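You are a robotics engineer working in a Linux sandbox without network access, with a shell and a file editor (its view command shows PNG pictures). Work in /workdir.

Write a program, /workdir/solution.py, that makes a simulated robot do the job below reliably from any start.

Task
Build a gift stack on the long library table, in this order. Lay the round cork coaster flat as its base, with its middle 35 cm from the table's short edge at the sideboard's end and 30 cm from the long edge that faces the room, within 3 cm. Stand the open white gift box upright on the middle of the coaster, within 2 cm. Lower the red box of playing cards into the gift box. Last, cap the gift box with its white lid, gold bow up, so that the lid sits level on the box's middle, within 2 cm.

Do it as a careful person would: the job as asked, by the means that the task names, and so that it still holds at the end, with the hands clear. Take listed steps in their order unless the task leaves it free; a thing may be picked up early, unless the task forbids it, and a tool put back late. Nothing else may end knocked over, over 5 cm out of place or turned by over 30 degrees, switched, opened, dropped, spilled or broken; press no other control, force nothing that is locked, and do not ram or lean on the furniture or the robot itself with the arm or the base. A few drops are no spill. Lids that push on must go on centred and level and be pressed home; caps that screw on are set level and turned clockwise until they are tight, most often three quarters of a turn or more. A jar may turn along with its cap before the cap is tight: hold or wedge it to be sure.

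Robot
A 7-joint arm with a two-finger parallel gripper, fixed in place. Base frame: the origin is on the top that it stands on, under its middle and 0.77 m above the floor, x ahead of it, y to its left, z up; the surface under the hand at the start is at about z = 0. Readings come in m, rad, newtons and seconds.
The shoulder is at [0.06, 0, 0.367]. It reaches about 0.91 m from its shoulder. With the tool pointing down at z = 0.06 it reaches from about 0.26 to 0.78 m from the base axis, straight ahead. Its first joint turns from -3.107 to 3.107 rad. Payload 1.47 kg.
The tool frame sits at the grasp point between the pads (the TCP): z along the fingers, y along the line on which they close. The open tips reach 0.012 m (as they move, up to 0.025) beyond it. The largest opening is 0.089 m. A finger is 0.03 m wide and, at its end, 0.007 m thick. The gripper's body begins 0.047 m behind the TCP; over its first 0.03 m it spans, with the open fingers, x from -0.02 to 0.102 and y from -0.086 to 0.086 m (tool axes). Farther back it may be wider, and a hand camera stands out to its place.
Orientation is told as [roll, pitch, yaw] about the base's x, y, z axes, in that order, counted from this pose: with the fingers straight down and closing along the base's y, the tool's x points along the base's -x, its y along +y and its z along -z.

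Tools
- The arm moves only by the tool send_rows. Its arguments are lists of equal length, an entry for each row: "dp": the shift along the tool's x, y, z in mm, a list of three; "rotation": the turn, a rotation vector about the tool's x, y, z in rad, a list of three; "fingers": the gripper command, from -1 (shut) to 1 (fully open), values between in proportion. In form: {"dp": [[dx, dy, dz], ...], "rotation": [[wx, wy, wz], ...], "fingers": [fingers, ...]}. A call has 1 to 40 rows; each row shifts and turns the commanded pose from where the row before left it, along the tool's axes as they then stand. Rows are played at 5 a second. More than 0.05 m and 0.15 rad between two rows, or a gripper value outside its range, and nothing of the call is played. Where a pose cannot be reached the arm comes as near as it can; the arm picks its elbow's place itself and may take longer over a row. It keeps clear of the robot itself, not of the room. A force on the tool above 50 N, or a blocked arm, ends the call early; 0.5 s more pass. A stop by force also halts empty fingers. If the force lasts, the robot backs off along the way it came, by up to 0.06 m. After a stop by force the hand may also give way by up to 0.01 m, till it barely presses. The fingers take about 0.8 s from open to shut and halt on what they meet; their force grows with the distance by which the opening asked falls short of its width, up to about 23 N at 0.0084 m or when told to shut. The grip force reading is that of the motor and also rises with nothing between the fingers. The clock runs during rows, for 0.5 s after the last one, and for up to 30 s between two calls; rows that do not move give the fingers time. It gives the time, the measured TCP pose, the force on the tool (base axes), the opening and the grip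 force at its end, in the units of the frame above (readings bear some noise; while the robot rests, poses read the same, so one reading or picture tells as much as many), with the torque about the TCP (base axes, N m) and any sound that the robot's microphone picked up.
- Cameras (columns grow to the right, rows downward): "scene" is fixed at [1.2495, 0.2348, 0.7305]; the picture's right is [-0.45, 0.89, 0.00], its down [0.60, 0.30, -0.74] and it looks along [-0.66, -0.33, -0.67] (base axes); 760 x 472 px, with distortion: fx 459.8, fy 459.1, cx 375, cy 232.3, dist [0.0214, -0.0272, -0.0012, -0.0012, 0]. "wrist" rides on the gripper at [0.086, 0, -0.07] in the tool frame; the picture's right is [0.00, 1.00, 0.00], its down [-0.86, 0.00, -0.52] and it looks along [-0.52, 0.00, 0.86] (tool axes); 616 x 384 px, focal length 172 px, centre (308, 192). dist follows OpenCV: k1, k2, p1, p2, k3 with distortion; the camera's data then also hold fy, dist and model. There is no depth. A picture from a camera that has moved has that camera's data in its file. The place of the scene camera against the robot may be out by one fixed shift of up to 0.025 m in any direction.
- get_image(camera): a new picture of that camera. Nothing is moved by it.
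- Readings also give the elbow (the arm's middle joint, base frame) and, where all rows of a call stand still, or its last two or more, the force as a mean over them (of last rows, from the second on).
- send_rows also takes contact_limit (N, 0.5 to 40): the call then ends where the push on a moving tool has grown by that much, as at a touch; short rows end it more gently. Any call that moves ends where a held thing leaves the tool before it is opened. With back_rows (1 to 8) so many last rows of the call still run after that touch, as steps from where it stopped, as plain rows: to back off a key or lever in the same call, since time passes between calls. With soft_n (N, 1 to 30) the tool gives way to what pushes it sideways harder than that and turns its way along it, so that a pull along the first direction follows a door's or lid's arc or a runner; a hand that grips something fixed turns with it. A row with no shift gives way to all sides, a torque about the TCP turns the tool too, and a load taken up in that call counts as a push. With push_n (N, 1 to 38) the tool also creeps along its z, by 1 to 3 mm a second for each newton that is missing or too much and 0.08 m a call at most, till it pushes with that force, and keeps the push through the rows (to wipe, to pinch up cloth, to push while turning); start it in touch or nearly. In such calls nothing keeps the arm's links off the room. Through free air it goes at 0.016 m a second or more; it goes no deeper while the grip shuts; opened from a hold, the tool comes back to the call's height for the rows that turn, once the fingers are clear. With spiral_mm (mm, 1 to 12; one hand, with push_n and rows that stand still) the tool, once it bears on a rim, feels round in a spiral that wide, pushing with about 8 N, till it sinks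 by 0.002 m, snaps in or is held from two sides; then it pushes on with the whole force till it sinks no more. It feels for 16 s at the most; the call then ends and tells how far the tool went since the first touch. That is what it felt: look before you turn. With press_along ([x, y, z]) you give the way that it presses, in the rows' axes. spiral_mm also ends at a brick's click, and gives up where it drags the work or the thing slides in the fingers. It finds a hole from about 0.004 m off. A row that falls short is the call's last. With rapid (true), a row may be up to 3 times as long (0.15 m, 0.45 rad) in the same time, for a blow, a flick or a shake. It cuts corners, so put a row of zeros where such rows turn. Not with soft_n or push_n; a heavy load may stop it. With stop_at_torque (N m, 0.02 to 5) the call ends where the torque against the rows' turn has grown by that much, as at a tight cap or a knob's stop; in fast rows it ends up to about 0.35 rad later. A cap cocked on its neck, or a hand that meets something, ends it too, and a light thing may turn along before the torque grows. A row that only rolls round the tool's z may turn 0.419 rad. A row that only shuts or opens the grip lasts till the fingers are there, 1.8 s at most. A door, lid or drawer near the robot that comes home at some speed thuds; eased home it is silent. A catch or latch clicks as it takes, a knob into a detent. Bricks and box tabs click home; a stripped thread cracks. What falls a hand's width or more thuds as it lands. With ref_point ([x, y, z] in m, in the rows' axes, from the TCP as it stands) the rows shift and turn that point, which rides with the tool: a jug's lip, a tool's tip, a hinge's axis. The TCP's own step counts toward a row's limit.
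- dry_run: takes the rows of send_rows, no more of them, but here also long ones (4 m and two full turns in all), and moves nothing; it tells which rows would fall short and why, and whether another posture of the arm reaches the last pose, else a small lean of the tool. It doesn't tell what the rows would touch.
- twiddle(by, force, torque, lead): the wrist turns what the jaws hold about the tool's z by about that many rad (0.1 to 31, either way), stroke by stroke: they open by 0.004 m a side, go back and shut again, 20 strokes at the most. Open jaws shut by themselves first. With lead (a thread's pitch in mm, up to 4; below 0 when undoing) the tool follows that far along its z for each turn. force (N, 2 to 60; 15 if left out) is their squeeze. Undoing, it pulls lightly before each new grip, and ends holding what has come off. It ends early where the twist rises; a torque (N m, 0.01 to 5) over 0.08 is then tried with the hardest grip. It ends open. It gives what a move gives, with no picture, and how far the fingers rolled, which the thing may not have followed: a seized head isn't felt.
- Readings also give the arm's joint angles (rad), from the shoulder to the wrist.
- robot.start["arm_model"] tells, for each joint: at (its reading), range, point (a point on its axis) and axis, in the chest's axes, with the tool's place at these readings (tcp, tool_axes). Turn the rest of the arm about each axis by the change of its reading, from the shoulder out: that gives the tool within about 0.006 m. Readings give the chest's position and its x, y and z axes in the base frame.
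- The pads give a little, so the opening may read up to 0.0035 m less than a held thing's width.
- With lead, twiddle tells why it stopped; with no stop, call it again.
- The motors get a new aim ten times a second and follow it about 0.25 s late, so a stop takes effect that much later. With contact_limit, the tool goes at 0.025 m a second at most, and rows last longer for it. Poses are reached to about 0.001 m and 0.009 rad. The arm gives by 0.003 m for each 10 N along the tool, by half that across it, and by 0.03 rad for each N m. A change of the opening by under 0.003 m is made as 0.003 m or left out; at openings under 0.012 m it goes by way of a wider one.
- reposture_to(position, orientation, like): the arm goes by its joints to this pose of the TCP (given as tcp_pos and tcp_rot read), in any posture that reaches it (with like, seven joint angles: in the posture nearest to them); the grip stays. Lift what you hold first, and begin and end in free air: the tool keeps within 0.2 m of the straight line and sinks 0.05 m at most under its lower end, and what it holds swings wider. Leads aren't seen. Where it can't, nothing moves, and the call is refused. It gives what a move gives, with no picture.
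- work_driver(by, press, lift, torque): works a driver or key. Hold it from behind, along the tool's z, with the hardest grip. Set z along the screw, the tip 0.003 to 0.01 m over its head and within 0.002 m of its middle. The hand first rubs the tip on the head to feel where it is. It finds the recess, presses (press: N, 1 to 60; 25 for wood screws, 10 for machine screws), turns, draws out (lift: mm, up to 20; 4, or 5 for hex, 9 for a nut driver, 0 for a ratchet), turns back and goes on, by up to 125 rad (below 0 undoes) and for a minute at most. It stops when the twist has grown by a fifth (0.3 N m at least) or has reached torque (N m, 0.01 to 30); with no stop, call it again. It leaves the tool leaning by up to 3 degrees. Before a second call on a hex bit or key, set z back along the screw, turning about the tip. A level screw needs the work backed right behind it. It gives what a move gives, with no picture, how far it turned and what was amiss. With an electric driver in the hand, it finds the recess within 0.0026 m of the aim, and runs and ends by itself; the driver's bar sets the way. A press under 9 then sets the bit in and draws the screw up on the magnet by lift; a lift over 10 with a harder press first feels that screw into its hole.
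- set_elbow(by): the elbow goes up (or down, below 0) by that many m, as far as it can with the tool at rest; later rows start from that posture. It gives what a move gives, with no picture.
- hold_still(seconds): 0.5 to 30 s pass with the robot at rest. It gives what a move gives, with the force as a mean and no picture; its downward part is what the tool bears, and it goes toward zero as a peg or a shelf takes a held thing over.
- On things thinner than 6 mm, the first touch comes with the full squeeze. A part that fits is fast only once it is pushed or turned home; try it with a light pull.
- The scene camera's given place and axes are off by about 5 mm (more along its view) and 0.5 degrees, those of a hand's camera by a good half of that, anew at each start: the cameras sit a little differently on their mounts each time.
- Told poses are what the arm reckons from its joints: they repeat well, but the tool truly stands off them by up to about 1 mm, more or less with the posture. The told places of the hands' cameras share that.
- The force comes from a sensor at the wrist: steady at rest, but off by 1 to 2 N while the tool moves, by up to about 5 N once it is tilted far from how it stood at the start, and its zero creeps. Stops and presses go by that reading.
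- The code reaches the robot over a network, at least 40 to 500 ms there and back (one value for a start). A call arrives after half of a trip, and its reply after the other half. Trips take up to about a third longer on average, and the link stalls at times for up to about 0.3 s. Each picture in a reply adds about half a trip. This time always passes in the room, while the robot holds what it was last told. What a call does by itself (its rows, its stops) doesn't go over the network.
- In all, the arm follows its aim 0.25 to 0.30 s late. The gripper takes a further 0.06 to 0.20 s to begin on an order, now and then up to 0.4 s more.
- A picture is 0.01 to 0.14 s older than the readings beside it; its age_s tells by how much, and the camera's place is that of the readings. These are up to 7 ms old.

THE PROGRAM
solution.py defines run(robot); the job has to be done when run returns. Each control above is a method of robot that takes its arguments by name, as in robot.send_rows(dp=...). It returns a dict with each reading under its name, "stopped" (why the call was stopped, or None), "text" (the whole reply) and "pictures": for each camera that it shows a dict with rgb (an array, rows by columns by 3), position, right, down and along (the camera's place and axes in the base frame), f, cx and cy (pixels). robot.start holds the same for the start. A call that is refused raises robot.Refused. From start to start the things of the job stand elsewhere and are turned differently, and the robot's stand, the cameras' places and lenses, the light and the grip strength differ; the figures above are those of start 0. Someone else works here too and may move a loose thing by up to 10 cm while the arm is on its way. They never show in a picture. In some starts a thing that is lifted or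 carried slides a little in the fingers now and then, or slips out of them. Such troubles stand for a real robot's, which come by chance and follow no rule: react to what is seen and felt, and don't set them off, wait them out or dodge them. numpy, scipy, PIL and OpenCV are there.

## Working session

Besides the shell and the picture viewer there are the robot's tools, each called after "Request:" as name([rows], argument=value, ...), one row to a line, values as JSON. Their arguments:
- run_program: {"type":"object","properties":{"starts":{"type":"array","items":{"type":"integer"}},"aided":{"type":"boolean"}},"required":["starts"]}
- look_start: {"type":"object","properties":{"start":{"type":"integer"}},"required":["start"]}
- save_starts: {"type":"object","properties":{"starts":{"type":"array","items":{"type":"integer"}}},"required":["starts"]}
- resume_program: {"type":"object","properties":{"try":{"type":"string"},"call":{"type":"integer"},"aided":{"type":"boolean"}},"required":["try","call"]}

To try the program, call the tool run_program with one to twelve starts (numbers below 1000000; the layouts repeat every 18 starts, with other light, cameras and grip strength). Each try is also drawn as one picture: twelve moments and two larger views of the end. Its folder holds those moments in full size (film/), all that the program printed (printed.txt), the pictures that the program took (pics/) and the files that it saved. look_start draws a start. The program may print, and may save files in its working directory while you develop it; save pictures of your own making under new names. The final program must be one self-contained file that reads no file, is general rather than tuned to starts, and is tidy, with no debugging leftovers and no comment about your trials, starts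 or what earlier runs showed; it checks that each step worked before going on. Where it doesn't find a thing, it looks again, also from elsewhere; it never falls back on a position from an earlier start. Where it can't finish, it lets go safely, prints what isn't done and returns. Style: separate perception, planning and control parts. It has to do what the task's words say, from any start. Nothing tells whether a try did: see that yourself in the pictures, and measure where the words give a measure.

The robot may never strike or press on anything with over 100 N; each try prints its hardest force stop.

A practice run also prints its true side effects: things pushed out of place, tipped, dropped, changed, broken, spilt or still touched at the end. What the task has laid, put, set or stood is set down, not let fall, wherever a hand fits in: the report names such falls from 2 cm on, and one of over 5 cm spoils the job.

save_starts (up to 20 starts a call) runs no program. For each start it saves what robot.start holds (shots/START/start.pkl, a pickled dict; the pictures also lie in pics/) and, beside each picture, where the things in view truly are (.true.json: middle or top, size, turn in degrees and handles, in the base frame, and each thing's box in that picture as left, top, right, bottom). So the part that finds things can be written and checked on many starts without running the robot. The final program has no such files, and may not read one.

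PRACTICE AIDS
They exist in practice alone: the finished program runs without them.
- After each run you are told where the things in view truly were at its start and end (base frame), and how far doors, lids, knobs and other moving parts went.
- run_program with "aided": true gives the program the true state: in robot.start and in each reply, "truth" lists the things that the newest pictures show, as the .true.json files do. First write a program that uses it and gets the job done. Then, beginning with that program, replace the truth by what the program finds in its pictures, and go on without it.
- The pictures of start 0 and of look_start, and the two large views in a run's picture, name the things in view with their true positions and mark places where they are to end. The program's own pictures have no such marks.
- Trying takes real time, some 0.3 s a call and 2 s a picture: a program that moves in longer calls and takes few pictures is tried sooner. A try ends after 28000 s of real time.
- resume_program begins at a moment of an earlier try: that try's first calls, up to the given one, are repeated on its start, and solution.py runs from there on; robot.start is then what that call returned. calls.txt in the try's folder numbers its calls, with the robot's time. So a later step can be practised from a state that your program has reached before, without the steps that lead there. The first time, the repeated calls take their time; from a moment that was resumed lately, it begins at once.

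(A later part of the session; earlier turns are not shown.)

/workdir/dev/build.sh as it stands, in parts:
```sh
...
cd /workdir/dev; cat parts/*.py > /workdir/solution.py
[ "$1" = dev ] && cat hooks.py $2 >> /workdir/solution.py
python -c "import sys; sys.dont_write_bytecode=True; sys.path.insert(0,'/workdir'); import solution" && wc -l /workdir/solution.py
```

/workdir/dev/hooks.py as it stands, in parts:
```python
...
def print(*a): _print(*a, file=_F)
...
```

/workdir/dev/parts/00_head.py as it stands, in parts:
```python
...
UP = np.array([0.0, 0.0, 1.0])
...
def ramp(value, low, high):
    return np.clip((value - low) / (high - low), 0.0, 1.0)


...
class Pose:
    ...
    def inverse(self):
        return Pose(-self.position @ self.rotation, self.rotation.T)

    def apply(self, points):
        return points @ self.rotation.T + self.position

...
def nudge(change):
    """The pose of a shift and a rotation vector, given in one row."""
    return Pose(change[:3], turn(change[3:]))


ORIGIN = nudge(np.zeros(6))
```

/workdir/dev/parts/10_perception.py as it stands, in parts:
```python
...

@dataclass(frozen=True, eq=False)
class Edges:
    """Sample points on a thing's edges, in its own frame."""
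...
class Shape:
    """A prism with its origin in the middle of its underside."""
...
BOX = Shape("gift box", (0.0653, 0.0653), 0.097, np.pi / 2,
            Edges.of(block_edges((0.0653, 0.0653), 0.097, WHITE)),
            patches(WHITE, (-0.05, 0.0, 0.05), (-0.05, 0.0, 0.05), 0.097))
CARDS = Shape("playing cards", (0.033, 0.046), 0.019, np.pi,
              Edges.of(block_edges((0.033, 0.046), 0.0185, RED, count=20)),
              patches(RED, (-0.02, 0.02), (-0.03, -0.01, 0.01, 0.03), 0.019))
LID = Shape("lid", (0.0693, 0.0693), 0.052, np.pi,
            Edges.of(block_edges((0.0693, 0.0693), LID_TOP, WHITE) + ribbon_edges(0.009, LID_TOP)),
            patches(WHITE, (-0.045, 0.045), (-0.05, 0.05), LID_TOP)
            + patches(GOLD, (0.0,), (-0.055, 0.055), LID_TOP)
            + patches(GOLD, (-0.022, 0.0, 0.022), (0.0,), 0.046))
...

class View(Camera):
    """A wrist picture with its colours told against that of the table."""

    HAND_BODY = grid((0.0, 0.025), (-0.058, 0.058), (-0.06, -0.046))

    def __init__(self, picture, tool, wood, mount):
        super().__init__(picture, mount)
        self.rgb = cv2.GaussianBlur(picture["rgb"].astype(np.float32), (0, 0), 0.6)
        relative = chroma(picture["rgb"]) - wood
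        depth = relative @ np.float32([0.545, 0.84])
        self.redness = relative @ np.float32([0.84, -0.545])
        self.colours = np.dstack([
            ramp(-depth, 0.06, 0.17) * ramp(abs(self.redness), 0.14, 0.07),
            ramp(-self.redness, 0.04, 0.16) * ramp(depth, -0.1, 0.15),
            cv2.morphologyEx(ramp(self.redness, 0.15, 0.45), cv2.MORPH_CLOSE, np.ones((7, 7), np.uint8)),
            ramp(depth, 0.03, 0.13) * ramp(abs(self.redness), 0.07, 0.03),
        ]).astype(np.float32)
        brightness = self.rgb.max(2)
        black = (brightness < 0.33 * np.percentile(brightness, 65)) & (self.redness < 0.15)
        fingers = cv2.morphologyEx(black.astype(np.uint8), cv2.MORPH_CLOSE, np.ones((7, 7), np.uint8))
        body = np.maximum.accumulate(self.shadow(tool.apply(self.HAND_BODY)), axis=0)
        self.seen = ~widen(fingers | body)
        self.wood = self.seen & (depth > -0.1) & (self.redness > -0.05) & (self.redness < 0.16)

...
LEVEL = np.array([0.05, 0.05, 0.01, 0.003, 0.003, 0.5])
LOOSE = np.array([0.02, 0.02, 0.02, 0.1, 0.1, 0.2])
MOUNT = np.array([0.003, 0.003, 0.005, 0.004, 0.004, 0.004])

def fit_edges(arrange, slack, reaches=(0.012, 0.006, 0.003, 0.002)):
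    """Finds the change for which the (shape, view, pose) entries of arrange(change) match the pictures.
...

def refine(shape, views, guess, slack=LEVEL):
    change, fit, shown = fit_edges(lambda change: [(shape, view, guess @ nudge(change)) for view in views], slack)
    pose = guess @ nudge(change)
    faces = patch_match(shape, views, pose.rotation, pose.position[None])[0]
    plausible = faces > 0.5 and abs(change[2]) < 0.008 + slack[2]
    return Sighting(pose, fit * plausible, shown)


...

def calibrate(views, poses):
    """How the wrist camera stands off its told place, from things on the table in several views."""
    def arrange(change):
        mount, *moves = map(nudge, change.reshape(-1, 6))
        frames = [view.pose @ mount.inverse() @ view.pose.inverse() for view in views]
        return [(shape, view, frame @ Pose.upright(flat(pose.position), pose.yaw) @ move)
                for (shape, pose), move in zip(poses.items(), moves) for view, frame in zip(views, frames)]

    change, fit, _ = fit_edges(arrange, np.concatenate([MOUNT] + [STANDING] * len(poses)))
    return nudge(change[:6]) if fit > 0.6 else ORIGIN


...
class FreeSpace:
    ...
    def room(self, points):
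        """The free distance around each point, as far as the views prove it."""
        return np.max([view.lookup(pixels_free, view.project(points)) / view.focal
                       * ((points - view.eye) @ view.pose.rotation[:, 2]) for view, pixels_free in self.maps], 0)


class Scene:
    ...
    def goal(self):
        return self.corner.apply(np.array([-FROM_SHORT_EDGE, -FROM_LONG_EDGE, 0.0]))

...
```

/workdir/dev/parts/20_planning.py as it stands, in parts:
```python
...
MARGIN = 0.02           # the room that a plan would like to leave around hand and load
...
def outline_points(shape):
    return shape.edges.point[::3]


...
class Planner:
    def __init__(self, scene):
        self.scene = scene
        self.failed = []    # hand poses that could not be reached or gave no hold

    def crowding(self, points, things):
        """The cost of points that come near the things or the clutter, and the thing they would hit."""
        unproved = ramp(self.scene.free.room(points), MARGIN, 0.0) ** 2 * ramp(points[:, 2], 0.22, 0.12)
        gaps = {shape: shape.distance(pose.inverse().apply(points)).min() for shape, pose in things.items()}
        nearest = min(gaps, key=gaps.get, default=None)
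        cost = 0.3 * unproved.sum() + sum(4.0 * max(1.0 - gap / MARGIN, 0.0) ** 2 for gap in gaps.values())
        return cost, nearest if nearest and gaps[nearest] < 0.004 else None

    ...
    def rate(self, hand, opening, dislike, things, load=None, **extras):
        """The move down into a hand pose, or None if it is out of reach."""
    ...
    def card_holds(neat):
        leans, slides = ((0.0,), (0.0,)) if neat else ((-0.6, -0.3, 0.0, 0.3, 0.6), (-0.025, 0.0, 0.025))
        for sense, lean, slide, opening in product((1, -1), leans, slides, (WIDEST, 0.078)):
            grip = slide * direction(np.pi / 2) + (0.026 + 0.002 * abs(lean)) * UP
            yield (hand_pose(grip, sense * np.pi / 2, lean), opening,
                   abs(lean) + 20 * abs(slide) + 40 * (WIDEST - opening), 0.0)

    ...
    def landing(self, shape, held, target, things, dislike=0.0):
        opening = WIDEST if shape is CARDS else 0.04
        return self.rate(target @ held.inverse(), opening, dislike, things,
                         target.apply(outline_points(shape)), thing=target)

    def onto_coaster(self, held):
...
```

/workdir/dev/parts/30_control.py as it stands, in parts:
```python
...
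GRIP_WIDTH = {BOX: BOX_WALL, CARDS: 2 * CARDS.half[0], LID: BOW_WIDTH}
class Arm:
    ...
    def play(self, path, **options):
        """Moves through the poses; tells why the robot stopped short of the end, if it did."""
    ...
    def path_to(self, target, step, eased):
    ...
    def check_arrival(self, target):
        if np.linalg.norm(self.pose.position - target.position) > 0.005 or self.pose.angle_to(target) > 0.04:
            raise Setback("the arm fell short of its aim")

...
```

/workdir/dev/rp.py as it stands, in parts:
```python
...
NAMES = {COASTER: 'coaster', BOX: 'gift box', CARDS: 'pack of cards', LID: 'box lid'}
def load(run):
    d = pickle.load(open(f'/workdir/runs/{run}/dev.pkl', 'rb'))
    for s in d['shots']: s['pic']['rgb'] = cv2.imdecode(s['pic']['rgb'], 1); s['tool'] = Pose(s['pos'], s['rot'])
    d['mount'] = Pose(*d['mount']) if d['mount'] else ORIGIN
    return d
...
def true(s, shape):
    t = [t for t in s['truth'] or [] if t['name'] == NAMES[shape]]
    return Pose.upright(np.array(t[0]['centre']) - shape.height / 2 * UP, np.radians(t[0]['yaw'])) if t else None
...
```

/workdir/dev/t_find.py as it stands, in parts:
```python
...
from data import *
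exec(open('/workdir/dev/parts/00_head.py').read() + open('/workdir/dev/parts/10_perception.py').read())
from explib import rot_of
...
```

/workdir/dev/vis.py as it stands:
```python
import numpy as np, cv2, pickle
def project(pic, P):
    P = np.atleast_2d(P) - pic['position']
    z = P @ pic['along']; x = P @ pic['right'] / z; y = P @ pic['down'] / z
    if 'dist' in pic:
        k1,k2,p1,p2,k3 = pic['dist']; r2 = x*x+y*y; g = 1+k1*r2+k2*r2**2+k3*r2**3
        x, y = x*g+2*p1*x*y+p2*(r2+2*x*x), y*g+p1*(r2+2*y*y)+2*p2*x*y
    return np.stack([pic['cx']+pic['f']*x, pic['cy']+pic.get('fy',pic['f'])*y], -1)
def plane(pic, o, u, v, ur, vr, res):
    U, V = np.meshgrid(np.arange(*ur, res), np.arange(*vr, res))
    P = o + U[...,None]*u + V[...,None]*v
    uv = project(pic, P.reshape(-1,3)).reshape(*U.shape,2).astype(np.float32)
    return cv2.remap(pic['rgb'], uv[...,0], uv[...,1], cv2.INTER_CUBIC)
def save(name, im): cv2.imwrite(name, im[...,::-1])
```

```bash
cd /workdir/dev; cat parts/30_control.py
```

```text
# ----------------------------------------------------------------------------------------------
# Control
# ----------------------------------------------------------------------------------------------

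DOWNWARD = np.diag([-1.0, 1.0, -1.0])      # the tool's axes at an orientation of zero
ROWS_PER_CALL = 40
SETTLING_ROWS = 2
TOUCH = 3.0             # N
PRESS = 6.0             # N
ROUNDS = 16
GRIP_WIDTH = {BOX: BOX_WALL, CARDS: 2 * CARDS.half[0], LID: BOW_WIDTH}


class Arm:
    """Straight moves of the hand, each checked against the readings."""

    def __init__(self, robot):
        self.robot = robot
        self.reading = robot.start
        self.opening = robot.start["finger_gap"]

    @property
    def pose(self):
        rotation = Rotation.from_euler("xyz", self.reading["tcp_rot"]).as_matrix() @ DOWNWARD
        return Pose(np.array(self.reading["tcp_pos"], float), rotation)

    @property
    def gap(self):
        return self.reading["finger_gap"]

    def shot(self):
        return self.robot.get_image(camera="wrist")["pictures"]["wrist"], self.pose

    def play(self, path, **options):
        """Moves through the poses; tells why the robot stopped short of the end, if it did."""
        rows = [before.inverse() @ after for before, after in zip([self.pose] + path, path)]
        for first in range(0, len(rows), ROWS_PER_CALL):
            batch = rows[first:first + ROWS_PER_CALL]
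            try:
                self.reading = self.robot.send_rows(
                    dp=[(1000 * row.position).tolist() for row in batch],
                    rotation=[Rotation.from_matrix(row.rotation).as_rotvec().tolist() for row in batch],
                    fingers=[float(np.clip(2 * self.opening / WIDEST - 1, -1, 1))] * len(batch), **options)
            except self.robot.Refused as refusal:
                raise Setback(f"the robot refused a move: {refusal}") from refusal
            if self.reading["stopped"]:
                return self.reading["stopped"]
        return None

    def path_to(self, target, step, eased):
        start_twist = twist(self.pose)
        if abs(start_twist) > 2.4:
            wrist = -self.reading["joint angles"][6]
            start_twist = wrist + wrap(start_twist - wrist)
        samples = blend(self.pose, target, np.linspace(0.0, 1.0, 9), start_twist)
        angle = sum(before.angle_to(after) for before, after in zip(samples, samples[1:]))
        count = max(np.linalg.norm(target.position - self.pose.position) / step, angle / min(8.0 * step, 0.135))
        shares = np.linspace(0.0, 1.0, int(count * (1.5 if eased else 1.0)) + 2)[1:]
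        return blend(self.pose, target, shares ** 2 * (3 - 2 * shares) if eased else shares, start_twist)

    def check_arrival(self, target):
        if np.linalg.norm(self.pose.position - target.position) > 0.005 or self.pose.angle_to(target) > 0.04:
            raise Setback("the arm fell short of its aim")

    def move(self, target, step=0.045):
        stopped = self.play(self.path_to(target, step, eased=True) + [target] * SETTLING_ROWS)
        if stopped:
            raise Setback(f"a move was stopped: {stopped}")
        self.check_arrival(target)

    def unwind(self, target):
        """Goes to a pose high in free air, and there out of any posture with a flipped wrist or shoulder."""
        self.play(self.path_to(target, 0.045, eased=True) + [target] * SETTLING_ROWS)
        joints = self.reading["joint angles"]
        if max(abs(joints[2]), abs(joints[4])) > 1.3:
            try:
                self.reading = self.robot.reposture_to(
                    position=target.position.tolist(),
                    orientation=Rotation.from_matrix(target.rotation @ DOWNWARD).as_euler("xyz").tolist(),
                    like=[float(azimuth(target.position)), 0.0, 0.0, 1.7, 0.0, 1.0, 0.0])
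            except self.robot.Refused as refusal:
                print(f"The arm keeps its posture: {refusal}")
            self.move(target)
        self.check_arrival(target)

    def feel(self, target, step=0.004, force=TOUCH):
        """Moves till the hand touches something; tells how far from the target it then is."""
        for _ in range(4):
            before = self.pose
            if not self.play(self.path_to(target, step, eased=False), contact_limit=force):
                self.check_arrival(target)
                return 0.0
            left = float(np.linalg.norm(target.position - self.pose.position))
            if left < 0.012 or np.linalg.norm(self.pose.position - before.position) < 0.003:
                break
            step = 0.002
        return left

    def grip(self, opening):
        self.opening = opening
        self.play([self.pose] * 2)

    def rise(self, height):
        if self.pose.position[2] < height - 0.003:
            self.move(at_height(self.pose, height), step=0.03)


class Job:
    def __init__(self, robot):
        self.arm = Arm(robot)
        self.scene = Scene(robot.start["pictures"]["scene"])
        self.planner = Planner(self.scene)
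        self.load = None        # the thing in the fingers
        self.held = None        # its pose in the tool's frame
        self.steps = (("the coaster is not at its place", self.coaster_laid, self.lay_coaster),
                      ("the gift box is not on the coaster", self.box_stood, self.stand_box),
                      ("the cards are not in the gift box", self.cards_inserted, self.insert_cards),
                      ("the lid is not on the gift box", self.box_capped, self.cap_box))

    def run(self):
        for rounds_left in range(ROUNDS, -1, -1):
            try:
                self.survey()
                action = next((action for _, done, action in self.steps if not done()), None)
                if action is None:
                    print("The gift stack is built.")
                    return
                if rounds_left:
                    action()
            except Setback as setback:
                print(f"Setback: {setback}.")
                self.let_go()
        print("Not done: " + "; ".join(fault for fault, done, _ in self.steps if not done()) + ".")

    # What is done so far

    def near(self, shape, other, tolerance):
        poses = self.scene.poses
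        return shape in poses and other in poses and apart(poses[shape].position, poses[other].position) < tolerance

    def coaster_laid(self):
        coaster = self.scene.poses.get(COASTER)
        tolerance = 0.02 if self.box_stood() else 0.01
        return bool(coaster and self.scene.corner) and apart(coaster.position, self.scene.goal) < tolerance

    def box_stood(self):
        return self.near(BOX, COASTER, 0.015 if self.scene.cards_inside else 0.009)

    def cards_inserted(self):
        return self.scene.cards_inside

    def box_capped(self):
        if not self.near(LID, BOX, 0.012):
            return False
        lid, box = self.scene.poses[LID], self.scene.poses[BOX]
        return lid.position[2] - box.position[2] < LID_SEAT + 0.008 and lid.tilt < 0.06

    # Looking

    def survey(self):
        """Looks over the table from above, and from more places if something is missing."""
        earlier, shots = dict(self.scene.poses), []
        self.arm.opening = 0.014
        self.arm.rise(HOVER)
        for wider in (False, True):
            for station in survey_stations(self.scene.focus, wider):
                (self.arm.move if shots else self.arm.unwind)(station)
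                shots.append(self.arm.shot())
            self.scene.take_in(shots, earlier)
            if self.scene.complete:
                return

    def require(self, *shapes):
        if self.scene.corner is None:
            raise Setback("the table's corner is not in sight")
        for shape in shapes:
            if shape not in self.scene.poses:
                raise Setback(f"the {shape.name} is not in sight")

    def look(self):
        return self.scene.view(*self.arm.shot())

    def check_hold(self):
        if not self.holds():
            raise Setback(f"the {self.load.name} is not in the fingers")

    def holds(self):
        width = GRIP_WIDTH[self.load]
        return max(width - 0.006, width / 2) < self.arm.gap < width + 0.005

    def measure_hold(self, view):
        """Sees how the load sits in the fingers now."""
        self.check_hold()
        expected = self.arm.pose @ self.held
        sighting = refine(self.load, [view], expected, LOOSE)
        for pitch, sink in product((0.0, -0.15, 0.15, -0.3, 0.3), (0.0, 0.012)):
            if sighting.fit < 0.8:
                slid = self.arm.pose @ nudge(np.array([0.0, 0.0, sink, 0.0, pitch, 0.0])) @ self.held
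                sighting = max(sighting, refine(self.load, [view], slid, LOOSE), key=lambda option: option.fit)
        if not sighting.sure:
            raise Setback(f"it is not clear how the {self.load.name} sits in the fingers")
        self.held = self.arm.pose.inverse() @ sighting.pose

    # Handling

    def come_down(self, shape, plan):
        """Brings the open hand into a planned pose at a thing, looking at the thing on the way.

        Gives the move as corrected by the looks, or None if another thing had to be put aside first.
        """
        for _ in range(4):
            move = plan()
            if move.blocker:
                return self.put_aside(move.blocker)
            self.arm.opening = move.opening
            for height in (HOVER, move.hand.position[2] + 0.05):
                if height == HOVER:
                    self.arm.move(at_height(move.hand, height))
                else:
                    self.reach_down(move, height)
                shift = self.scene.follow(shape, [self.look()])
                shifted = shift @ move.hand
                if apart(shifted.position, move.hand.position) > 0.008 or shifted.angle_to(move.hand) > 0.1:
                    self.arm.rise(HOVER)
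                    break
                move = replace(move, hand=shifted, thing=move.thing and shift @ move.thing)
            else:
                self.arm.move(at_height(move.hand, self.arm.pose.position[2]))
                self.reach_down(move, move.hand.position[2])
                return move
        raise Setback(f"the {shape.name} does not stay put")

    def reach_down(self, move, height):
        try:
            if self.arm.feel(at_height(move.hand, height), step=0.005) > 0.005:
                raise Setback("the hand met something on its way down")
        except Setback:
            self.planner.failed.append(move.hand)
            raise

    def pick(self, shape, neat=False):
        """Takes a thing and lifts it a little; tells whether it got to that."""
        move = self.come_down(shape, lambda: self.planner.grasp(shape, neat))
        if move is None:
            return False
        self.arm.grip(0.0)
        self.load, self.held = shape, self.arm.pose.inverse() @ move.thing
        if not self.holds():
            self.planner.failed.append(move.hand)
            self.release(move.opening)
            raise Setback(f"the fingers missed the {shape.name}")
        del self.scene.poses[shape]
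        gripped = self.held
        self.arm.move(self.arm.pose.shifted(0.025 * UP), step=0.01)
        self.measure_hold(self.look())
        if self.held.position[2] - gripped.position[2] > 0.008:
            self.lower(move.thing @ self.held.inverse())
            self.release()
            raise Setback(f"the {shape.name} slid down in the fingers")
        return True

    def with_load_at(self, hand, height):
        """The hand pose shifted so that the load's lowest corner is at that height."""
        return hand.shifted((height - (hand @ self.held).apply(self.load.corners)[:, 2].min()) * UP)

    def carry(self, hand, height):
        """Lifts the load to that height and takes it to a place over the hand pose."""
        for target in (self.arm.pose, hand):
            self.arm.move(self.with_load_at(target, height), step=0.03)
            self.check_hold()

    def line_up(self, target):
        """Corrects for how the load sits in the fingers; gives the hand pose that puts it at the target."""
        height = (self.arm.pose @ self.held).position[2]
        for _ in range(3):
            before = self.held
            self.measure_hold(self.look())
            hand = target @ self.held.inverse()
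            self.arm.move(hand.shifted((height - target.position[2]) * UP), step=0.015)
            if np.linalg.norm(self.held.position - before.position) < 0.002 and self.held.angle_to(before) < 0.02:
                break
        return hand

    def lower(self, hand):
        """Lowers the load till it is borne; tells how far above the hand pose that was."""
        if self.arm.pose.position[2] < hand.position[2] + 0.016 or not self.arm.feel(hand.shifted(0.012 * UP)):
            self.arm.feel(hand.shifted(-0.008 * UP), step=0.002)
        self.check_hold()
        return self.arm.pose.position[2] - hand.position[2]

    def release(self, opening=None):
        self.arm.grip(opening or (GRIP_WIDTH[CARDS] + 0.006 if self.load is CARDS else 0.04))
        self.load = None
        self.arm.move(self.arm.pose.shifted(0.03 * UP), step=0.015)
        self.arm.rise(HOVER)

    def set_down(self, landing):
        """Carries the load low over the table to a landing and leaves it there."""
        shape = self.load
        self.carry(landing.hand, self.planner.carry_height(shape, self.held, self.arm.pose, landing.hand))
        if self.lower(self.line_up(landing.thing)) > 0.01:
            raise Setback(f"the {shape.name} came down on something")
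        self.scene.poses[shape] = self.arm.pose @ self.held
        self.release()

    def park(self):
        self.set_down(self.planner.parking(self.load, self.held, self.arm.pose @ self.held))

    def put_aside(self, shape):
        move = self.planner.grasp(shape)
        if move.blocker and self.planner.grasp(move.blocker).blocker:
            raise Setback(f"the {shape.name} and the {move.blocker.name} are in each other's way")
        if self.pick(shape):
            self.park()

    def fit_to_box(self, tolerance):
        """Lowers the load into or onto the box, lining it up anew if it meets the rim."""
        shape = self.load
        for attempt in range(5):
            over_rim = self.scene.poses[BOX].position[2] + BOX.height + 0.02
            landing = self.planner.onto_box(shape, self.held)
            sideways = 0.17 * flat(landing.hand.rotation[:, 1])
            sideways *= np.sign(sideways @ (self.arm.pose.position - landing.hand.position)) if not attempt else (-1) ** attempt
            self.carry(landing.hand.shifted(sideways), over_rim)
            self.scene.follow(BOX, [self.look().past(shape, self.arm.pose @ self.held)])
            landing = self.planner.onto_box(shape, self.held)
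            self.carry(landing.hand, over_rim)
            hand = self.line_up(landing.thing)
            if (shape is CARDS or self.hook_on(landing.thing)) and self.lower(hand) < tolerance:
                return
        raise Setback(f"the {shape.name} keeps meeting the rim of the gift box")

    def hook_on(self, seat):
        """Works the lid's skirt over the rim; tells whether that went without a stop."""
        above, *way = (pose @ self.held.inverse() for pose in hooking_poses(seat))
        self.arm.move(above, step=0.015)
        return all(self.arm.feel(hand, step=0.002, force=PRESS) < 0.002 for hand in way)

    def let_go(self):
        """Sets down what the hand still holds and takes the hand clear."""
        try:
            if self.load and self.holds():
                self.park()
        except Setback as setback:
            print(f"Setback: {setback}.")
        try:
            if self.load and self.holds():
                self.arm.feel(self.with_load_at(self.arm.pose, -0.008), step=0.003)
            if self.load:
                self.release()
            self.arm.rise(HOVER)
        except Setback as setback:
            print(f"Setback: {setback}.")

    # The steps

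    def lay_coaster(self):
        self.require(COASTER)
        move = self.come_down(COASTER, self.planner.push)
        if move:
            stopped = self.arm.feel(move.end, step=0.005, force=PRESS) > 0.005
            back = direction(bearing(move.hand.position - move.end.position))
            self.arm.move(self.arm.pose.shifted(0.006 * back + 0.01 * UP), step=0.01)
            self.arm.rise(HOVER)
            if stopped:
                self.planner.failed.append(move.hand)
                raise Setback("the coaster met something on its way")

    def stand_box(self):
        self.require(BOX)
        grasp = self.planner.grasp(BOX)
        blocker = self.planner.onto_coaster(grasp.hand.inverse() @ grasp.thing).blocker
        if blocker:
            self.put_aside(blocker)
        elif self.pick(BOX):
            self.set_down(self.planner.onto_coaster(self.held))

    def insert_cards(self):
        self.require(CARDS)
        if self.pick(CARDS, neat=True):
            self.fit_to_box(0.012)
            self.release()

    def cap_box(self):
        self.require(LID)
        if self.pick(LID, neat=True):
            self.fit_to_box(0.006)
            self.arm.feel(self.arm.pose.shifted(-0.005 * UP), step=0.001, force=PRESS)
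            self.release()


def run(robot):
    Job(robot).run()
```

```bash
cd /workdir/dev; cp -r parts parts_v14; python - <<'EOF'
import re
def sub(path, old, new, count=1):
    s = open(path).read()
    assert s.count(old) >= 1, (path, old)
    if count == 1: assert s.count(old) == 1, (path, old, s.count(old))
    open(path, 'w').write(s.replace(old, new))
P, Q, C = 'parts/10_perception.py', 'parts/20_planning.py', 'parts/30_control.py'
sub(P, 'Shape("playing cards"', 'Shape("pack of cards"')
# in-hand fit in the tool's frame
sub(P, '''MOUNT = np.array(''', '''IN_HAND = np.array([0.015, 0.005, 0.015, 0.04, 0.15, 0.1])
MOUNT = np.array(''')
sub(P, '''def refine(shape, views, guess, slack=LEVEL):
    change, fit, shown = fit_edges(lambda change: [(shape, view, guess @ nudge(change)) for view in views], slack)
    pose = guess @ nudge(change)
''', '''def refine(shape, views, frame, slack=LEVEL, within=ORIGIN):
    """Fits a thing that is guessed to be at frame @ within; the slack is along the axes of frame."""
    change, fit, shown = fit_edges(
        lambda change: [(shape, view, frame @ nudge(change) @ within) for view in views], slack)
    pose = frame @ nudge(change) @ within
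''')
sub(P, '''def calibrate(views, poses):''', '''def find_in_hand(shape, view, tool, held):
    """The sighting of a held thing; that it has slid or swung in the fingers needs clear evidence."""
    best = refine(shape, [view], tool, IN_HAND, held)
    for pitch, sink in product((0.0, -0.15, 0.15, -0.3, 0.3), (0.0, 0.012)):
        if best.fit < 0.8:
            other = refine(shape, [view], tool @ nudge(np.array([0.0, 0.0, sink, 0.0, pitch, 0.0])), IN_HAND, held)
            best = other if other.sure and other.fit > best.fit + 0.1 * best.sure else best
    return best


def calibrate(views, poses):''')
sub(C, '''        expected = self.arm.pose @ self.held
        sighting = refine(self.load, [view], expected, LOOSE)
        for pitch, sink in product((0.0, -0.15, 0.15, -0.3, 0.3), (0.0, 0.012)):
            if sighting.fit < 0.8:
                slid = self.arm.pose @ nudge(np.array([0.0, 0.0, sink, 0.0, pitch, 0.0])) @ self.held
                sighting = max(sighting, refine(self.load, [view], slid, LOOSE), key=lambda option: option.fit)
''', '''        sighting = find_in_hand(self.load, view, self.arm.pose, self.held)
''')
sub(C, '''        for _ in range(4):
            before = self.pose
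            if not self.play(self.path_to(target, step, eased=False), contact_limit=force):
                self.check_arrival(target)
                return 0.0
            left = float(np.linalg.norm(target.position - self.pose.position))
            if left < 0.012 or np.linalg.norm(self.pose.position - before.position) < 0.003:
                break
            step = 0.002
        return left
''', '''        if self.play(self.path_to(target, step, eased=False), contact_limit=force):
            return float(np.linalg.norm(target.position - self.pose.position))
        self.check_arrival(target)
        return 0.0
''')
EOF
cat rp.py; ls ../runs | tail -30
```

```text
"""replay helpers"""
import sys, glob, pickle, time; sys.path.insert(0, '/workdir/dev'); sys.dont_write_bytecode = True
for _f in sorted(glob.glob('/workdir/dev/parts/*.py')): exec(open(_f).read())
from vis import save
np.set_printoptions(precision=1, suppress=True, linewidth=200)
NAMES = {COASTER: 'coaster', BOX: 'gift box', CARDS: 'pack of cards', LID: 'box lid'}
def load(run):
    d = pickle.load(open(f'/workdir/runs/{run}/dev.pkl', 'rb'))
    for s in d['shots']: s['pic']['rgb'] = cv2.imdecode(s['pic']['rgb'], 1); s['tool'] = Pose(s['pos'], s['rot'])
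    d['mount'] = Pose(*d['mount']) if d['mount'] else ORIGIN
    return d
def shot(d, call): return [s for s in d['shots'] if s['call'] <= call][-1]
def view(d, s): return View(s['pic'], s['tool'], d['wood'], d['mount'])
def true(s, shape):
    t = [t for t in s['truth'] or [] if t['name'] == NAMES[shape]]
    return Pose.upright(np.array(t[0]['centre']) - shape.height / 2 * UP, np.radians(t[0]['yaw'])) if t else None
def draw(s, v, items, zoom=2, reach=0.003):
    im = cv2.resize(s['pic']['rgb'], None, fx=zoom, fy=zoom, interpolation=cv2.INTER_CUBIC)
    im[cv2.resize((~v.seen).astype(np.uint8), None, fx=zoom, fy=zoom) > 0] //= 2
    for shape, pose in items:
        pts, hit, nrm, found, _ = trace_edges(shape, v, pose, reach)
        for p, h, f in zip(v.project(pose.apply(pts)), hit, found):
            cv2.circle(im, tuple(np.rint((p + .5) * zoom).astype(int).tolist()), 2, (0, 0, 255), -1)
            if f: cv2.circle(im, tuple(np.rint((h + .5) * zoom).astype(int).tolist()), 1, (0, 255, 0), -1)
    return im
003_start0
004_start14
005_start14
006_start14
007_start18
007_start19
007_start20
007_start21
007_start22
007_start23
007_start24
007_start25
007_start26
007_start27
007_start28
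007_start29
008_start30
008_start31
008_start32
008_start33
008_start34
008_start35
010_start20
011_start19
011_start24
011_start25
012_start25
013_start25
014_start19
014_start25
```

```bash
cd /workdir/dev; cat > t_hand.py <<'EOF'
from rp import *
import rp
src = open('parts/10_perception.py').read()
variants = {'old': None, '0.30': '(brightness < 0.30 * np.percentile(brightness, 65))', '0.33': '(brightness < 0.33 * np.percentile(brightness, 65))'}
old = '(brightness < 0.33 * np.percentile(brightness, 65)) & (self.redness < 0.15)'
V = {}
for k, new in variants.items():
    g = dict(vars(rp)); a = src.index('class View('); b = src.index('@dataclass(frozen=True, eq=False)\nclass Sighting')
    exec(src[a:b].replace(old, new or old), g); V[k] = g['View']
for run in sys.argv[1:]:
    d = load(run)
    for s in d['shots']:
        for shape in (BOX, CARDS, LID):
            t = true(s, shape)
            if t is None or abs(s['gap'] - GRIP_WIDTH[shape]) > 0.003 or t.position[2] < 0.015 or np.linalg.norm(t.position - s['pos']) > 0.13: continue
            out = []
            for k in V:
                v = V[k](s['pic'], s['tool'], d['wood'], d['mount'])
                r = find_in_hand(shape, v, s['tool'], s['tool'].inverse() @ t)
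                e = (r.pose.apply(shape.height / 2 * UP) - t.apply(shape.height / 2 * UP)) * 1000
                out.append(f'{k}: {e} t{np.degrees(r.pose.tilt):.1f} f{r.fit:.2f} s{r.shown:.2f}')
            print(run[-7:], s['call'], shape.name[:5], [x.get('tilt') for x in s['truth'] if x['name'] == NAMES[shape]], ' | '.join(out))
EOF
python t_hand.py 014_start19 014_start25 011_start24 010_start20
```

```text
start19 34 gift  [0] old: [-1.6 -0.7 -1.8] t0.1 f0.82 s0.65 | 0.30: [-1.6 -0.7 -1.8] t0.1 f0.82 s0.65 | 0.33: [-1.6 -0.7 -1.8] t0.1 f0.82 s0.65
start19 37 gift  [0] old: [-1.8  0.5 -1.8] t0.2 f0.81 s0.70 | 0.30: [-1.8  0.5 -1.7] t0.2 f0.81 s0.70 | 0.33: [-1.8  0.5 -1.8] t0.2 f0.81 s0.70
start19 75 pack  [0] old: [ -1.    2.9 -14.1] t17.3 f0.80 s1.00 | 0.30: [ -1.    2.9 -14.1] t17.3 f0.80 s1.00 | 0.33: [ -1.    2.9 -14.1] t17.3 f0.80 s1.00
start19 79 pack  [17] old: [-5.2  2.7  1.9] t17.3 f1.00 s0.57 | 0.30: [-4.4  2.   1.5] t17.5 f1.00 s0.61 | 0.33: [-5.2  2.7  1.9] t17.3 f1.00 s0.57
start19 81 pack  [0] old: [-1.7  1.  -0.1] t0.3 f0.94 s0.81 | 0.30: [-1.6  1.  -0.1] t0.3 f0.94 s0.80 | 0.33: [-1.6  1.  -0.1] t0.3 f0.94 s0.80
start19 103 pack  [0] old: [-3.3  0.5 -1.8] t0.7 f1.00 s0.89 | 0.30: [-3.3  0.5 -1.9] t0.7 f1.00 s0.81 | 0.33: [-3.3  0.5 -1.9] t0.7 f1.00 s0.80
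start19 106 pack  [1] old: [-1.9  1.2 -1.7] t0.8 f0.97 s0.82 | 0.30: [-1.9  1.2 -1.6] t0.8 f1.00 s0.80 | 0.33: [-1.9  1.2 -1.6] t0.8 f1.00 s0.76
start19 109 pack  [1] old: [-2.   1.5 -1.6] t0.8 f0.94 s0.80 | 0.30: [-2.1  1.5 -1.7] t0.7 f1.00 s0.75 | 0.33: [-2.1  1.5 -1.6] t0.8 f1.00 s0.72
start19 131 lid [0] old: [-1.  -0.5 -1. ] t0.8 f0.93 s0.83 | 0.30: [-0.9 -0.5 -1. ] t0.9 f0.93 s0.83 | 0.33: [-1.  -0.5 -1. ] t0.8 f0.93 s0.83
start19 134 lid [1] old: [-0.8 -0.3 -1.1] t0.4 f0.79 s0.81 | 0.30: [-0.8 -0.3 -1.1] t0.4 f0.80 s0.82 | 0.33: [-0.8 -0.3 -1.1] t0.4 f0.79 s0.81
start19 137 lid [1] old: [-1.4 -1.  -0.9] t0.1 f0.93 s0.83 | 0.30: [-1.4 -1.  -0.9] t0.1 f0.93 s0.83 | 0.33: [-1.4 -1.  -0.9] t0.1 f0.93 s0.83
start25 33 gift  [0] old: [-0.6 -1.4 -0.7] t0.2 f0.88 s0.68 | 0.30: [-0.6 -1.4 -0.7] t0.2 f0.88 s0.68 | 0.33: [-0.6 -1.4 -0.7] t0.2 f0.88 s0.68
start25 36 gift  [0] old: [-0.5 -1.1 -0.4] t0.4 f0.97 s0.67 | 0.30: [-0.5 -1.1 -0.4] t0.4 f0.97 s0.67 | 0.33: [-0.5 -1.1 -0.4] t0.4 f0.97 s0.67
start25 58 pack  [0] old: [-1.7 -1.4 -0.6] t0.2 f0.86 s0.82 | 0.30: [-1.7 -1.4 -0.6] t0.2 f1.00 s0.68 | 0.33: [-1.7 -1.4 -0.6] t0.2 f1.00 s0.68
start25 61 pack  [0] old: [-1.  -0.7 -0.1] t0.2 f0.91 s0.80 | 0.30: [-1.  -0.7 -0.1] t0.2 f1.00 s0.76 | 0.33: [-1.  -0.7 -0.1] t0.2 f1.00 s0.72
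start25 64 pack  [0] old: [ 0.1 -0.2 -0.1] t0.3 f0.94 s0.82 | 0.30: [ 0.1 -0.2 -0.1] t0.3 f1.00 s0.75 | 0.33: [ 0.1 -0.2 -0.1] t0.3 f1.00 s0.71
start25 88 lid [0] old: [-0.5 -0.3 -0.5] t0.2 f0.88 s0.89 | 0.30: [-0.5 -0.3 -0.5] t0.2 f0.88 s0.89 | 0.33: [-0.5 -0.3 -0.5] t0.2 f0.88 s0.89
start25 91 lid [1] old: [-0.6 -1.2  0.6] t0.4 f0.90 s0.82 | 0.30: [-0.6 -1.2  0.6] t0.4 f0.90 s0.82 | 0.33: [-0.6 -1.2  0.6] t0.4 f0.90 s0.82
start25 98 lid [0] old: [-0.6 -1.2  0.3] t0.1 f0.90 s0.82 | 0.30: [-0.6 -1.2  0.4] t0.1 f0.90 s0.82 | 0.33: [-0.6 -1.2  0.3] t0.1 f0.90 s0.82
start25 124 lid [0] old: [-1.1 -1.5  0.5] t1.1 f0.83 s0.82 | 0.30: [-1.1 -1.5  0.5] t1.1 f0.85 s0.82 | 0.33: [-1.1 -1.5  0.5] t1.1 f0.83 s0.82
start25 127 lid [1] old: [0.4 0.5 2.2] t0.9 f0.72 s0.85 | 0.30: [0.4 0.5 2.2] t0.9 f0.72 s0.85 | 0.33: [0.4 0.5 2.2] t0.9 f0.72 s0.85
start25 130 lid [1] old: [-1.3 -0.1  0.2] t1.5 f0.73 s0.83 | 0.30: [-1.3 -0.1  0.2] t1.5 f0.73 s0.83 | 0.33: [-1.3 -0.1  0.2] t1.5 f0.73 s0.83
start24 32 gift  [0] old: [ 2.  -0.9 -0.3] t0.1 f0.74 s0.56 | 0.30: [ 2.  -0.9 -0.3] t0.1 f0.74 s0.56 | 0.33: [ 2.  -0.9 -0.3] t0.1 f0.74 s0.56
start24 35 gift  [3] old: [ 0.3 -2.4 -2.4] t2.5 f1.00 s0.58 | 0.30: [ 0.3 -2.4 -2.4] t2.5 f1.00 s0.58 | 0.33: [ 0.3 -2.4 -2.4] t2.5 f1.00 s0.58
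start24 56 pack  [0] old: [-0.6  0.8 -2.7] t2.8 f0.83 s0.88 | 0.30: [-0.7  0.8 -2.7] t2.8 f0.91 s0.72 | 0.33: [-1.5  1.  -2.7] t2.9 f0.91 s0.70
start24 59 pack  [3] old: [ 0.6 -1.4 -1.7] t3.4 f0.98 s0.79 | 0.30: [ 0.6 -1.5 -1.8] t3.5 f0.98 s0.72 | 0.33: [ 0.6 -1.5 -1.8] t3.5 f0.98 s0.72
start24 62 pack  [3] old: [ 0.4 -2.1 -1.2] t3.3 f1.00 s0.78 | 0.30: [ 0.4 -2.1 -1.1] t3.2 f1.00 s0.72 | 0.33: [ 0.4 -2.1 -1.2] t3.3 f1.00 s0.70
start24 64 pack  [0] old: [-0.  -2.1 -2.3] t0.6 f1.00 s0.80 | 0.30: [ 0.2 -1.8 -1.7] t0.4 f1.00 s0.71 | 0.33: [ 0.2 -1.8 -1.7] t0.4 f1.00 s0.71
start24 85 lid [0] old: [-1.1 -1.7  0.7] t0.6 f0.92 s0.69 | 0.30: [-1.1 -1.7  0.6] t0.6 f0.92 s0.69 | 0.33: [-1.1 -1.7  0.7] t0.6 f0.92 s0.69
start24 103 lid [0] old: [-0.7 -1.4 -0.1] t0.2 f0.90 s0.57 | 0.30: [-0.6 -1.3 -0.2] t0.3 f0.91 s0.60 | 0.33: [-0.7 -1.4 -0.1] t0.2 f0.90 s0.57
start24 106 lid [1] old: [ 1.4 -1.3  0.2] t0.6 f0.80 s0.68 | 0.30: [ 1.4 -1.2  0.2] t0.6 f0.80 s0.68 | 0.33: [ 1.4 -1.3  0.2] t0.6 f0.80 s0.68
start24 109 lid [4] old: [ 1.5 -1.9 -0.1] t4.1 f0.90 s0.67 | 0.30: [ 1.5 -1.9 -0. ] t4.1 f0.92 s0.68 | 0.33: [ 1.5 -1.9 -0.1] t4.1 f0.90 s0.67
start24 111 lid [1] old: [ 1.2 -2.2 -0.5] t0.5 f0.92 s0.67 | 0.30: [ 1.2 -2.2 -0.5] t0.5 f0.92 s0.67 | 0.33: [ 1.2 -2.2 -0.5] t0.5 f0.92 s0.67
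start20 45 gift  [0] old: [1.  2.8 0.2] t0.5 f0.81 s0.60 | 0.30: [1.  2.8 0.2] t0.5 f0.81 s0.60 | 0.33: [1.  2.8 0.2] t0.5 f0.81 s0.60
start20 48 gift  [1] old: [1.8 0.9 0.4] t0.2 f0.94 s0.60 | 0.30: [1.8 0.9 0.4] t0.2 f0.94 s0.60 | 0.33: [1.8 0.9 0.4] t0.2 f0.94 s0.60
start20 80 pack  [0] old: [ 0.7  2.1 -1.8] t0.7 f0.74 s0.78 | 0.30: [ 0.8  2.1 -1.8] t0.8 f0.94 s0.66 | 0.33: [ 0.7  2.1 -1.8] t0.7 f0.94 s0.60
start20 104 pack  [0] old: [ 0.9  1.8 -2.2] t0.6 f0.66 s0.72 | 0.30: [ 1.   1.8 -2.2] t0.5 f0.85 s0.66 | 0.33: [ 0.9  1.8 -2.2] t0.6 f0.84 s0.55
start20 107 pack  [10] old: [ 1.5  2.3 -1.8] t9.9 f1.00 s0.85 | 0.30: [ 1.3  2.  -2.1] t9.4 f0.96 s0.70 | 0.33: [ 1.3  2.1 -2.3] t9.4 f0.96 s0.70
start20 110 pack  [11] old: [ 1.5  2.1 -0.8] t10.3 f0.98 s0.78 | 0.30: [ 1.6  2.  -0.4] t10.7 f1.00 s0.69 | 0.33: [ 0.9  2.1 -2. ] t9.5 f0.96 s0.69
start20 112 pack  [4] old: [ 0.5  2.5 -2.9] t3.4 f0.82 s0.90 | 0.30: [ 1.3  2.5 -1.5] t3.8 f1.00 s0.70 | 0.33: [ 1.3  2.5 -1.5] t3.7 f1.00 s0.70
start20 114 pack  [6] old: [ 1.5  2.5 -1.3] t6.0 f0.98 s0.81 | 0.30: [ 1.3  2.2 -1.4] t5.7 f1.00 s0.70 | 0.33: [ 1.3  2.2 -1.4] t5.7 f1.00 s0.70
start20 153 lid [0] old: [ 1.6  1.8 -0.1] t0.4 f0.75 s0.74 | 0.30: [ 1.6  1.8 -0.1] t0.4 f0.75 s0.74 | 0.33: [ 1.6  1.8 -0.1] t0.4 f0.75 s0.74
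start20 156 lid [1] old: [ 0.9  2.  -0.5] t0.3 f0.80 s0.75 | 0.30: [ 0.9  2.  -0.5] t0.3 f0.80 s0.75 | 0.33: [ 0.9  2.  -0.5] t0.3 f0.80 s0.75
start20 159 lid [0] old: [0.9 1.9 0.3] t0.2 f0.93 s0.75 | 0.30: [0.9 1.9 0.3] t0.2 f0.93 s0.75 | 0.33: [0.9 1.9 0.3] t0.2 f0.93 s0.75
```

```bash
cd /workdir/dev; cat > ed.py <<'EOF'
P, Q, C, H = 'parts/10_perception.py', 'parts/20_planning.py', 'parts/30_control.py', 'hooks.py'
def sub(path, old, new, count=1):
    s = open(path).read()
    assert s.count(old) == count, (path, old, s.count(old))
    open(path, 'w').write(s.replace(old, new))
EOF
python - <<'EOF'
from ed import *
sub(P, '(brightness < 0.33 * np.percentile(brightness, 65)) & (self.redness < 0.15)', 'brightness < 0.3 * np.percentile(brightness, 65)')
sub(Q, '''    return shape.edges.point[::3]
''', '''    return np.vstack([shape.edges.point[::3], shape.corners]) if shape.period else shape.edges.point[::3]
''')
sub(Q, '''        self.failed = []    # hand poses that could not be reached or gave no hold
''', '''        self.failed = []    # hand poses that could not be reached or gave no hold
        self.uneven = []    # places where a load came down on something
''')
sub(Q, '''        unproved = ramp(self.scene.free.room(points), MARGIN, 0.0) ** 2 * ramp(points[:, 2], 0.22, 0.12)
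''', '''        room = self.scene.free.room(points)
        unproved = (0.3 * ramp(room, MARGIN, 0.0) ** 2 + ramp(room, 0.005, 0.0)) * ramp(points[:, 2], 0.22, 0.12)
''')
sub(Q, 'cost = 0.3 * unproved.sum() +', 'cost = unproved.sum() +')
sub(Q, '((-0.6, -0.3, 0.0, 0.3, 0.6), (-0.025, 0.0, 0.025))', '((-0.3, 0.0, 0.3, 0.6), (-0.025, 0.0, 0.025))')
sub(Q, '''        return self.rate(target @ held.inverse(), opening, dislike, things,
                         target.apply(outline_points(shape)), thing=target)
''', '''        outline = target.apply(outline_points(shape))
        load = np.vstack([outline, outline + 0.05 * UP])
        return self.rate(target @ held.inverse(), opening, dislike, things, load, thing=target)
''')
EOF
cat > t_lay.py <<'EOF'
import pickle, json, glob, numpy as np
for st in range(18):
    t = json.load(open(glob.glob(f'/workdir/shots/{st}/pics/*scene*.true.json')[0]))
    t = t if isinstance(t, list) else t.get('things', t)
    if st == 0: print([x['name'] for x in t])
    d = {x['name']: x for x in t}
    tb = d['left part of the library table']; y = np.radians(tb['yaw']); R = np.array([[np.cos(y), -np.sin(y)], [np.sin(y), np.cos(y)]])
    g = np.array(tb['top'][:2]) + R @ [-0.07, 0.1]
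    f = lambda n: '%s(%.2f,%.2f,%4.0f)' % (n[:5], *(d[n].get('centre') or d[n]['top'])[:2], d[n]['yaw']) if n in d else ''
    print(st, 'goal(%.2f,%.2f) yaw %.0f' % (*g, tb['yaw']), *[f(n) for n in ['coaster', 'gift box', 'pack of cards', 'box lid']], *[f(n)[:-6] + ')' for n in d if any(k in n for k in ('bowl', 'radio', 'spray')) and 'knob' not in n])
EOF
python t_lay.py
```

```text
['coaster', 'left part of the library table', 'gift box', 'pack of cards', 'box lid', 'spray bottle trigger', 'water bowl', 'jar candle', 'pillar candle', 'spray bottle']Traceback (most recent call last):
  File "/workdir/dev/t_lay.py", line 10, in <module>
    print(st, 'goal(%.2f,%.2f) yaw %.0f' % (*g, tb['yaw']), *[f(n) for n in ['coaster', 'gift box', 'pack of cards', 'box lid']], *[f(n)[:-6] + ')' for n in d if any(k in n for k in ('bowl', 'radio', 'spray')) and 'knob' not in n])
                                                                                                                                    ~^^^
  File "/workdir/dev/t_lay.py", line 9, in <lambda>
    f = lambda n: '%s(%.2f,%.2f,%4.0f)' % (n[:5], *(d[n].get('centre') or d[n]['top'])[:2], d[n]['yaw']) if n in d else ''
                                                                                            ~~~~^^^^^^^
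KeyError: 'yaw'
```

```bash
cd /workdir/dev; sed -i "s/d\[n\]\['yaw'\]) if n in d/d[n].get('yaw', 0)) if n in d/" t_lay.py; python t_lay.py; ls ../runs/007_start18 ../runs/008_start30; cat data.py
```

```text
['coaster', 'left part of the library table', 'gift box', 'pack of cards', 'box lid', 'spray bottle trigger', 'water bowl', 'jar candle', 'pillar candle', 'spray bottle']
0 goal(0.60,-0.15) yaw 0 coast(0.59,0.05,  -3) gift (0.76,-0.12, -16) pack (0.48,-0.23, -29) box l(0.73,-0.35,-102) spray(0.45,-0.59) water(0.35,-0.39) spray(0.42,-0.57)
1 goal(0.55,-0.15) yaw 0 coast(0.37,0.06,-177) gift (0.72,0.07, -59) pack (0.43,-0.35,  19) box l(0.74,-0.33, 163)
2 goal(0.60,-0.15) yaw 0 coast(0.49,-0.07,-110) gift (0.71,0.01,-164) pack (0.62,-0.31,-106) box l(0.82,-0.19, 129)
3 goal(0.60,-0.10) yaw 0 coast(0.59,0.05, 148) gift (0.81,-0.01,  26) pack (0.51,-0.29, 117) box l(0.80,-0.23, -19)
4 goal(0.60,-0.10) yaw 0 coast(0.60,0.11, 172) gift (0.82,0.10,  44) pack (0.53,-0.28, 119) box l(0.80,-0.22,   4) spray(0.45,-0.54) water(0.35,-0.34) spray(0.42,-0.52)
5 goal(0.60,-0.10) yaw 0 coast(0.62,-0.01, -34) gift (0.79,0.14,  82) pack (0.48,-0.32,-177) box l(0.73,-0.32,-167)
6 goal(0.60,-0.10) yaw 0 coast(0.73,0.09,-137) gift (0.80,-0.12, -98) pack (0.48,-0.19,  -3) box l(0.72,-0.36, -88)
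7 goal(0.60,-0.15) yaw 0 coast(0.45,0.01,  -1) gift (0.79,-0.02,-170) pack (0.61,-0.43, -30) box l(0.85,-0.29, 127)
8 goal(0.55,-0.15) yaw 0 coast(0.45,-0.06,-139) gift (0.78,0.03, -67) pack (0.37,-0.23, -83) box l(0.76,-0.20,  82)
9 goal(0.55,-0.15) yaw 0 coast(0.45,-0.07, -87) gift (0.79,-0.10,  86) pack (0.39,-0.18,  86) box l(0.71,-0.29,  50)
10 goal(0.60,-0.05) yaw 0 coast(0.55,0.07, 155) gift (0.76,0.16,  41) pack (0.67,-0.31,-131) box l(0.86,-0.07, -54)
11 goal(0.60,-0.10) yaw 0 coast(0.48,0.10, 178) gift (0.75,0.01, 167) pack (0.55,-0.36, 149) box l(0.79,-0.22, -26)
12 goal(0.60,-0.05) yaw 0 coast(0.55,0.14,   0) gift (0.84,-0.01,  11) pack (0.66,-0.16, 168) box l(0.81,-0.30, 174)
13 goal(0.60,-0.10) yaw 0 coast(0.42,0.13,   5) gift (0.79,0.06, 106) pack (0.61,-0.27,   3) box l(0.81,-0.32,   7) spray(0.45,-0.54) water(0.35,-0.34) spray(0.42,-0.52)
14 goal(0.55,-0.15) yaw 0 coast(0.39,0.08,  22) gift (0.78,-0.12, -73) pack (0.49,-0.34, 158) box l(0.69,-0.33, -98)
15 goal(0.49,0.28) yaw 45 coast(0.43,0.51, 153) gift (0.61,0.43,-115) pack (0.44,0.10,  48) box l(0.83,0.27,  64)
16 goal(0.49,0.28) yaw 45 coast(0.44,0.41,  15) gift (0.57,0.58,  98) pack (0.65,0.08,-152) box l(0.83,0.35,  22)
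17 goal(0.55,-0.15) yaw 0 coast(0.35,-0.04,-133) gift (0.83,-0.11, 110) pack (0.40,-0.24,  -2) box l(0.77,-0.34,  10)
../runs/007_start18:
calls.txt
film
film.png
pics
printed.txt
shots.pkl
solution.py

../runs/008_start30:
calls.txt
film
film.png
pics
printed.txt
shots.pkl
solution.py
import glob, pickle, json, numpy as np
def survey_runs():
    for d in sorted(glob.glob('/workdir/runs/00[78]_start*')):
        S = pickle.load(open(d + '/shots.pkl', 'rb'))
        tr = {}
        for s in S:
            for t in s['truth']: tr.setdefault(t['name'], t)
        yield int(d.split('start')[-1]), S, tr
def saved_starts():
    for d in sorted(glob.glob('/workdir/shots/*'), key=lambda s: int(s.split('/')[-1])):
        st = pickle.load(open(d + '/start.pkl', 'rb')); tr = {}
        for c in ('scene', 'wrist'):
            for t in json.load(open(f'{d}/pics/000_{c}.true.json'))['things']: tr.setdefault(t['name'], t)
        yield int(d.split('/')[-1]), st, tr
def Rz(a): return np.array([[np.cos(a), -np.sin(a), 0], [np.sin(a), np.cos(a), 0], [0, 0, 1]])
def loc(t, pts):
    c = np.array(t.get('centre', t.get('top')), float); c[2] = 0
    return np.array(pts) @ Rz(np.radians(t['yaw'])).T + c
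TABLE = 'left part of the library table'
```

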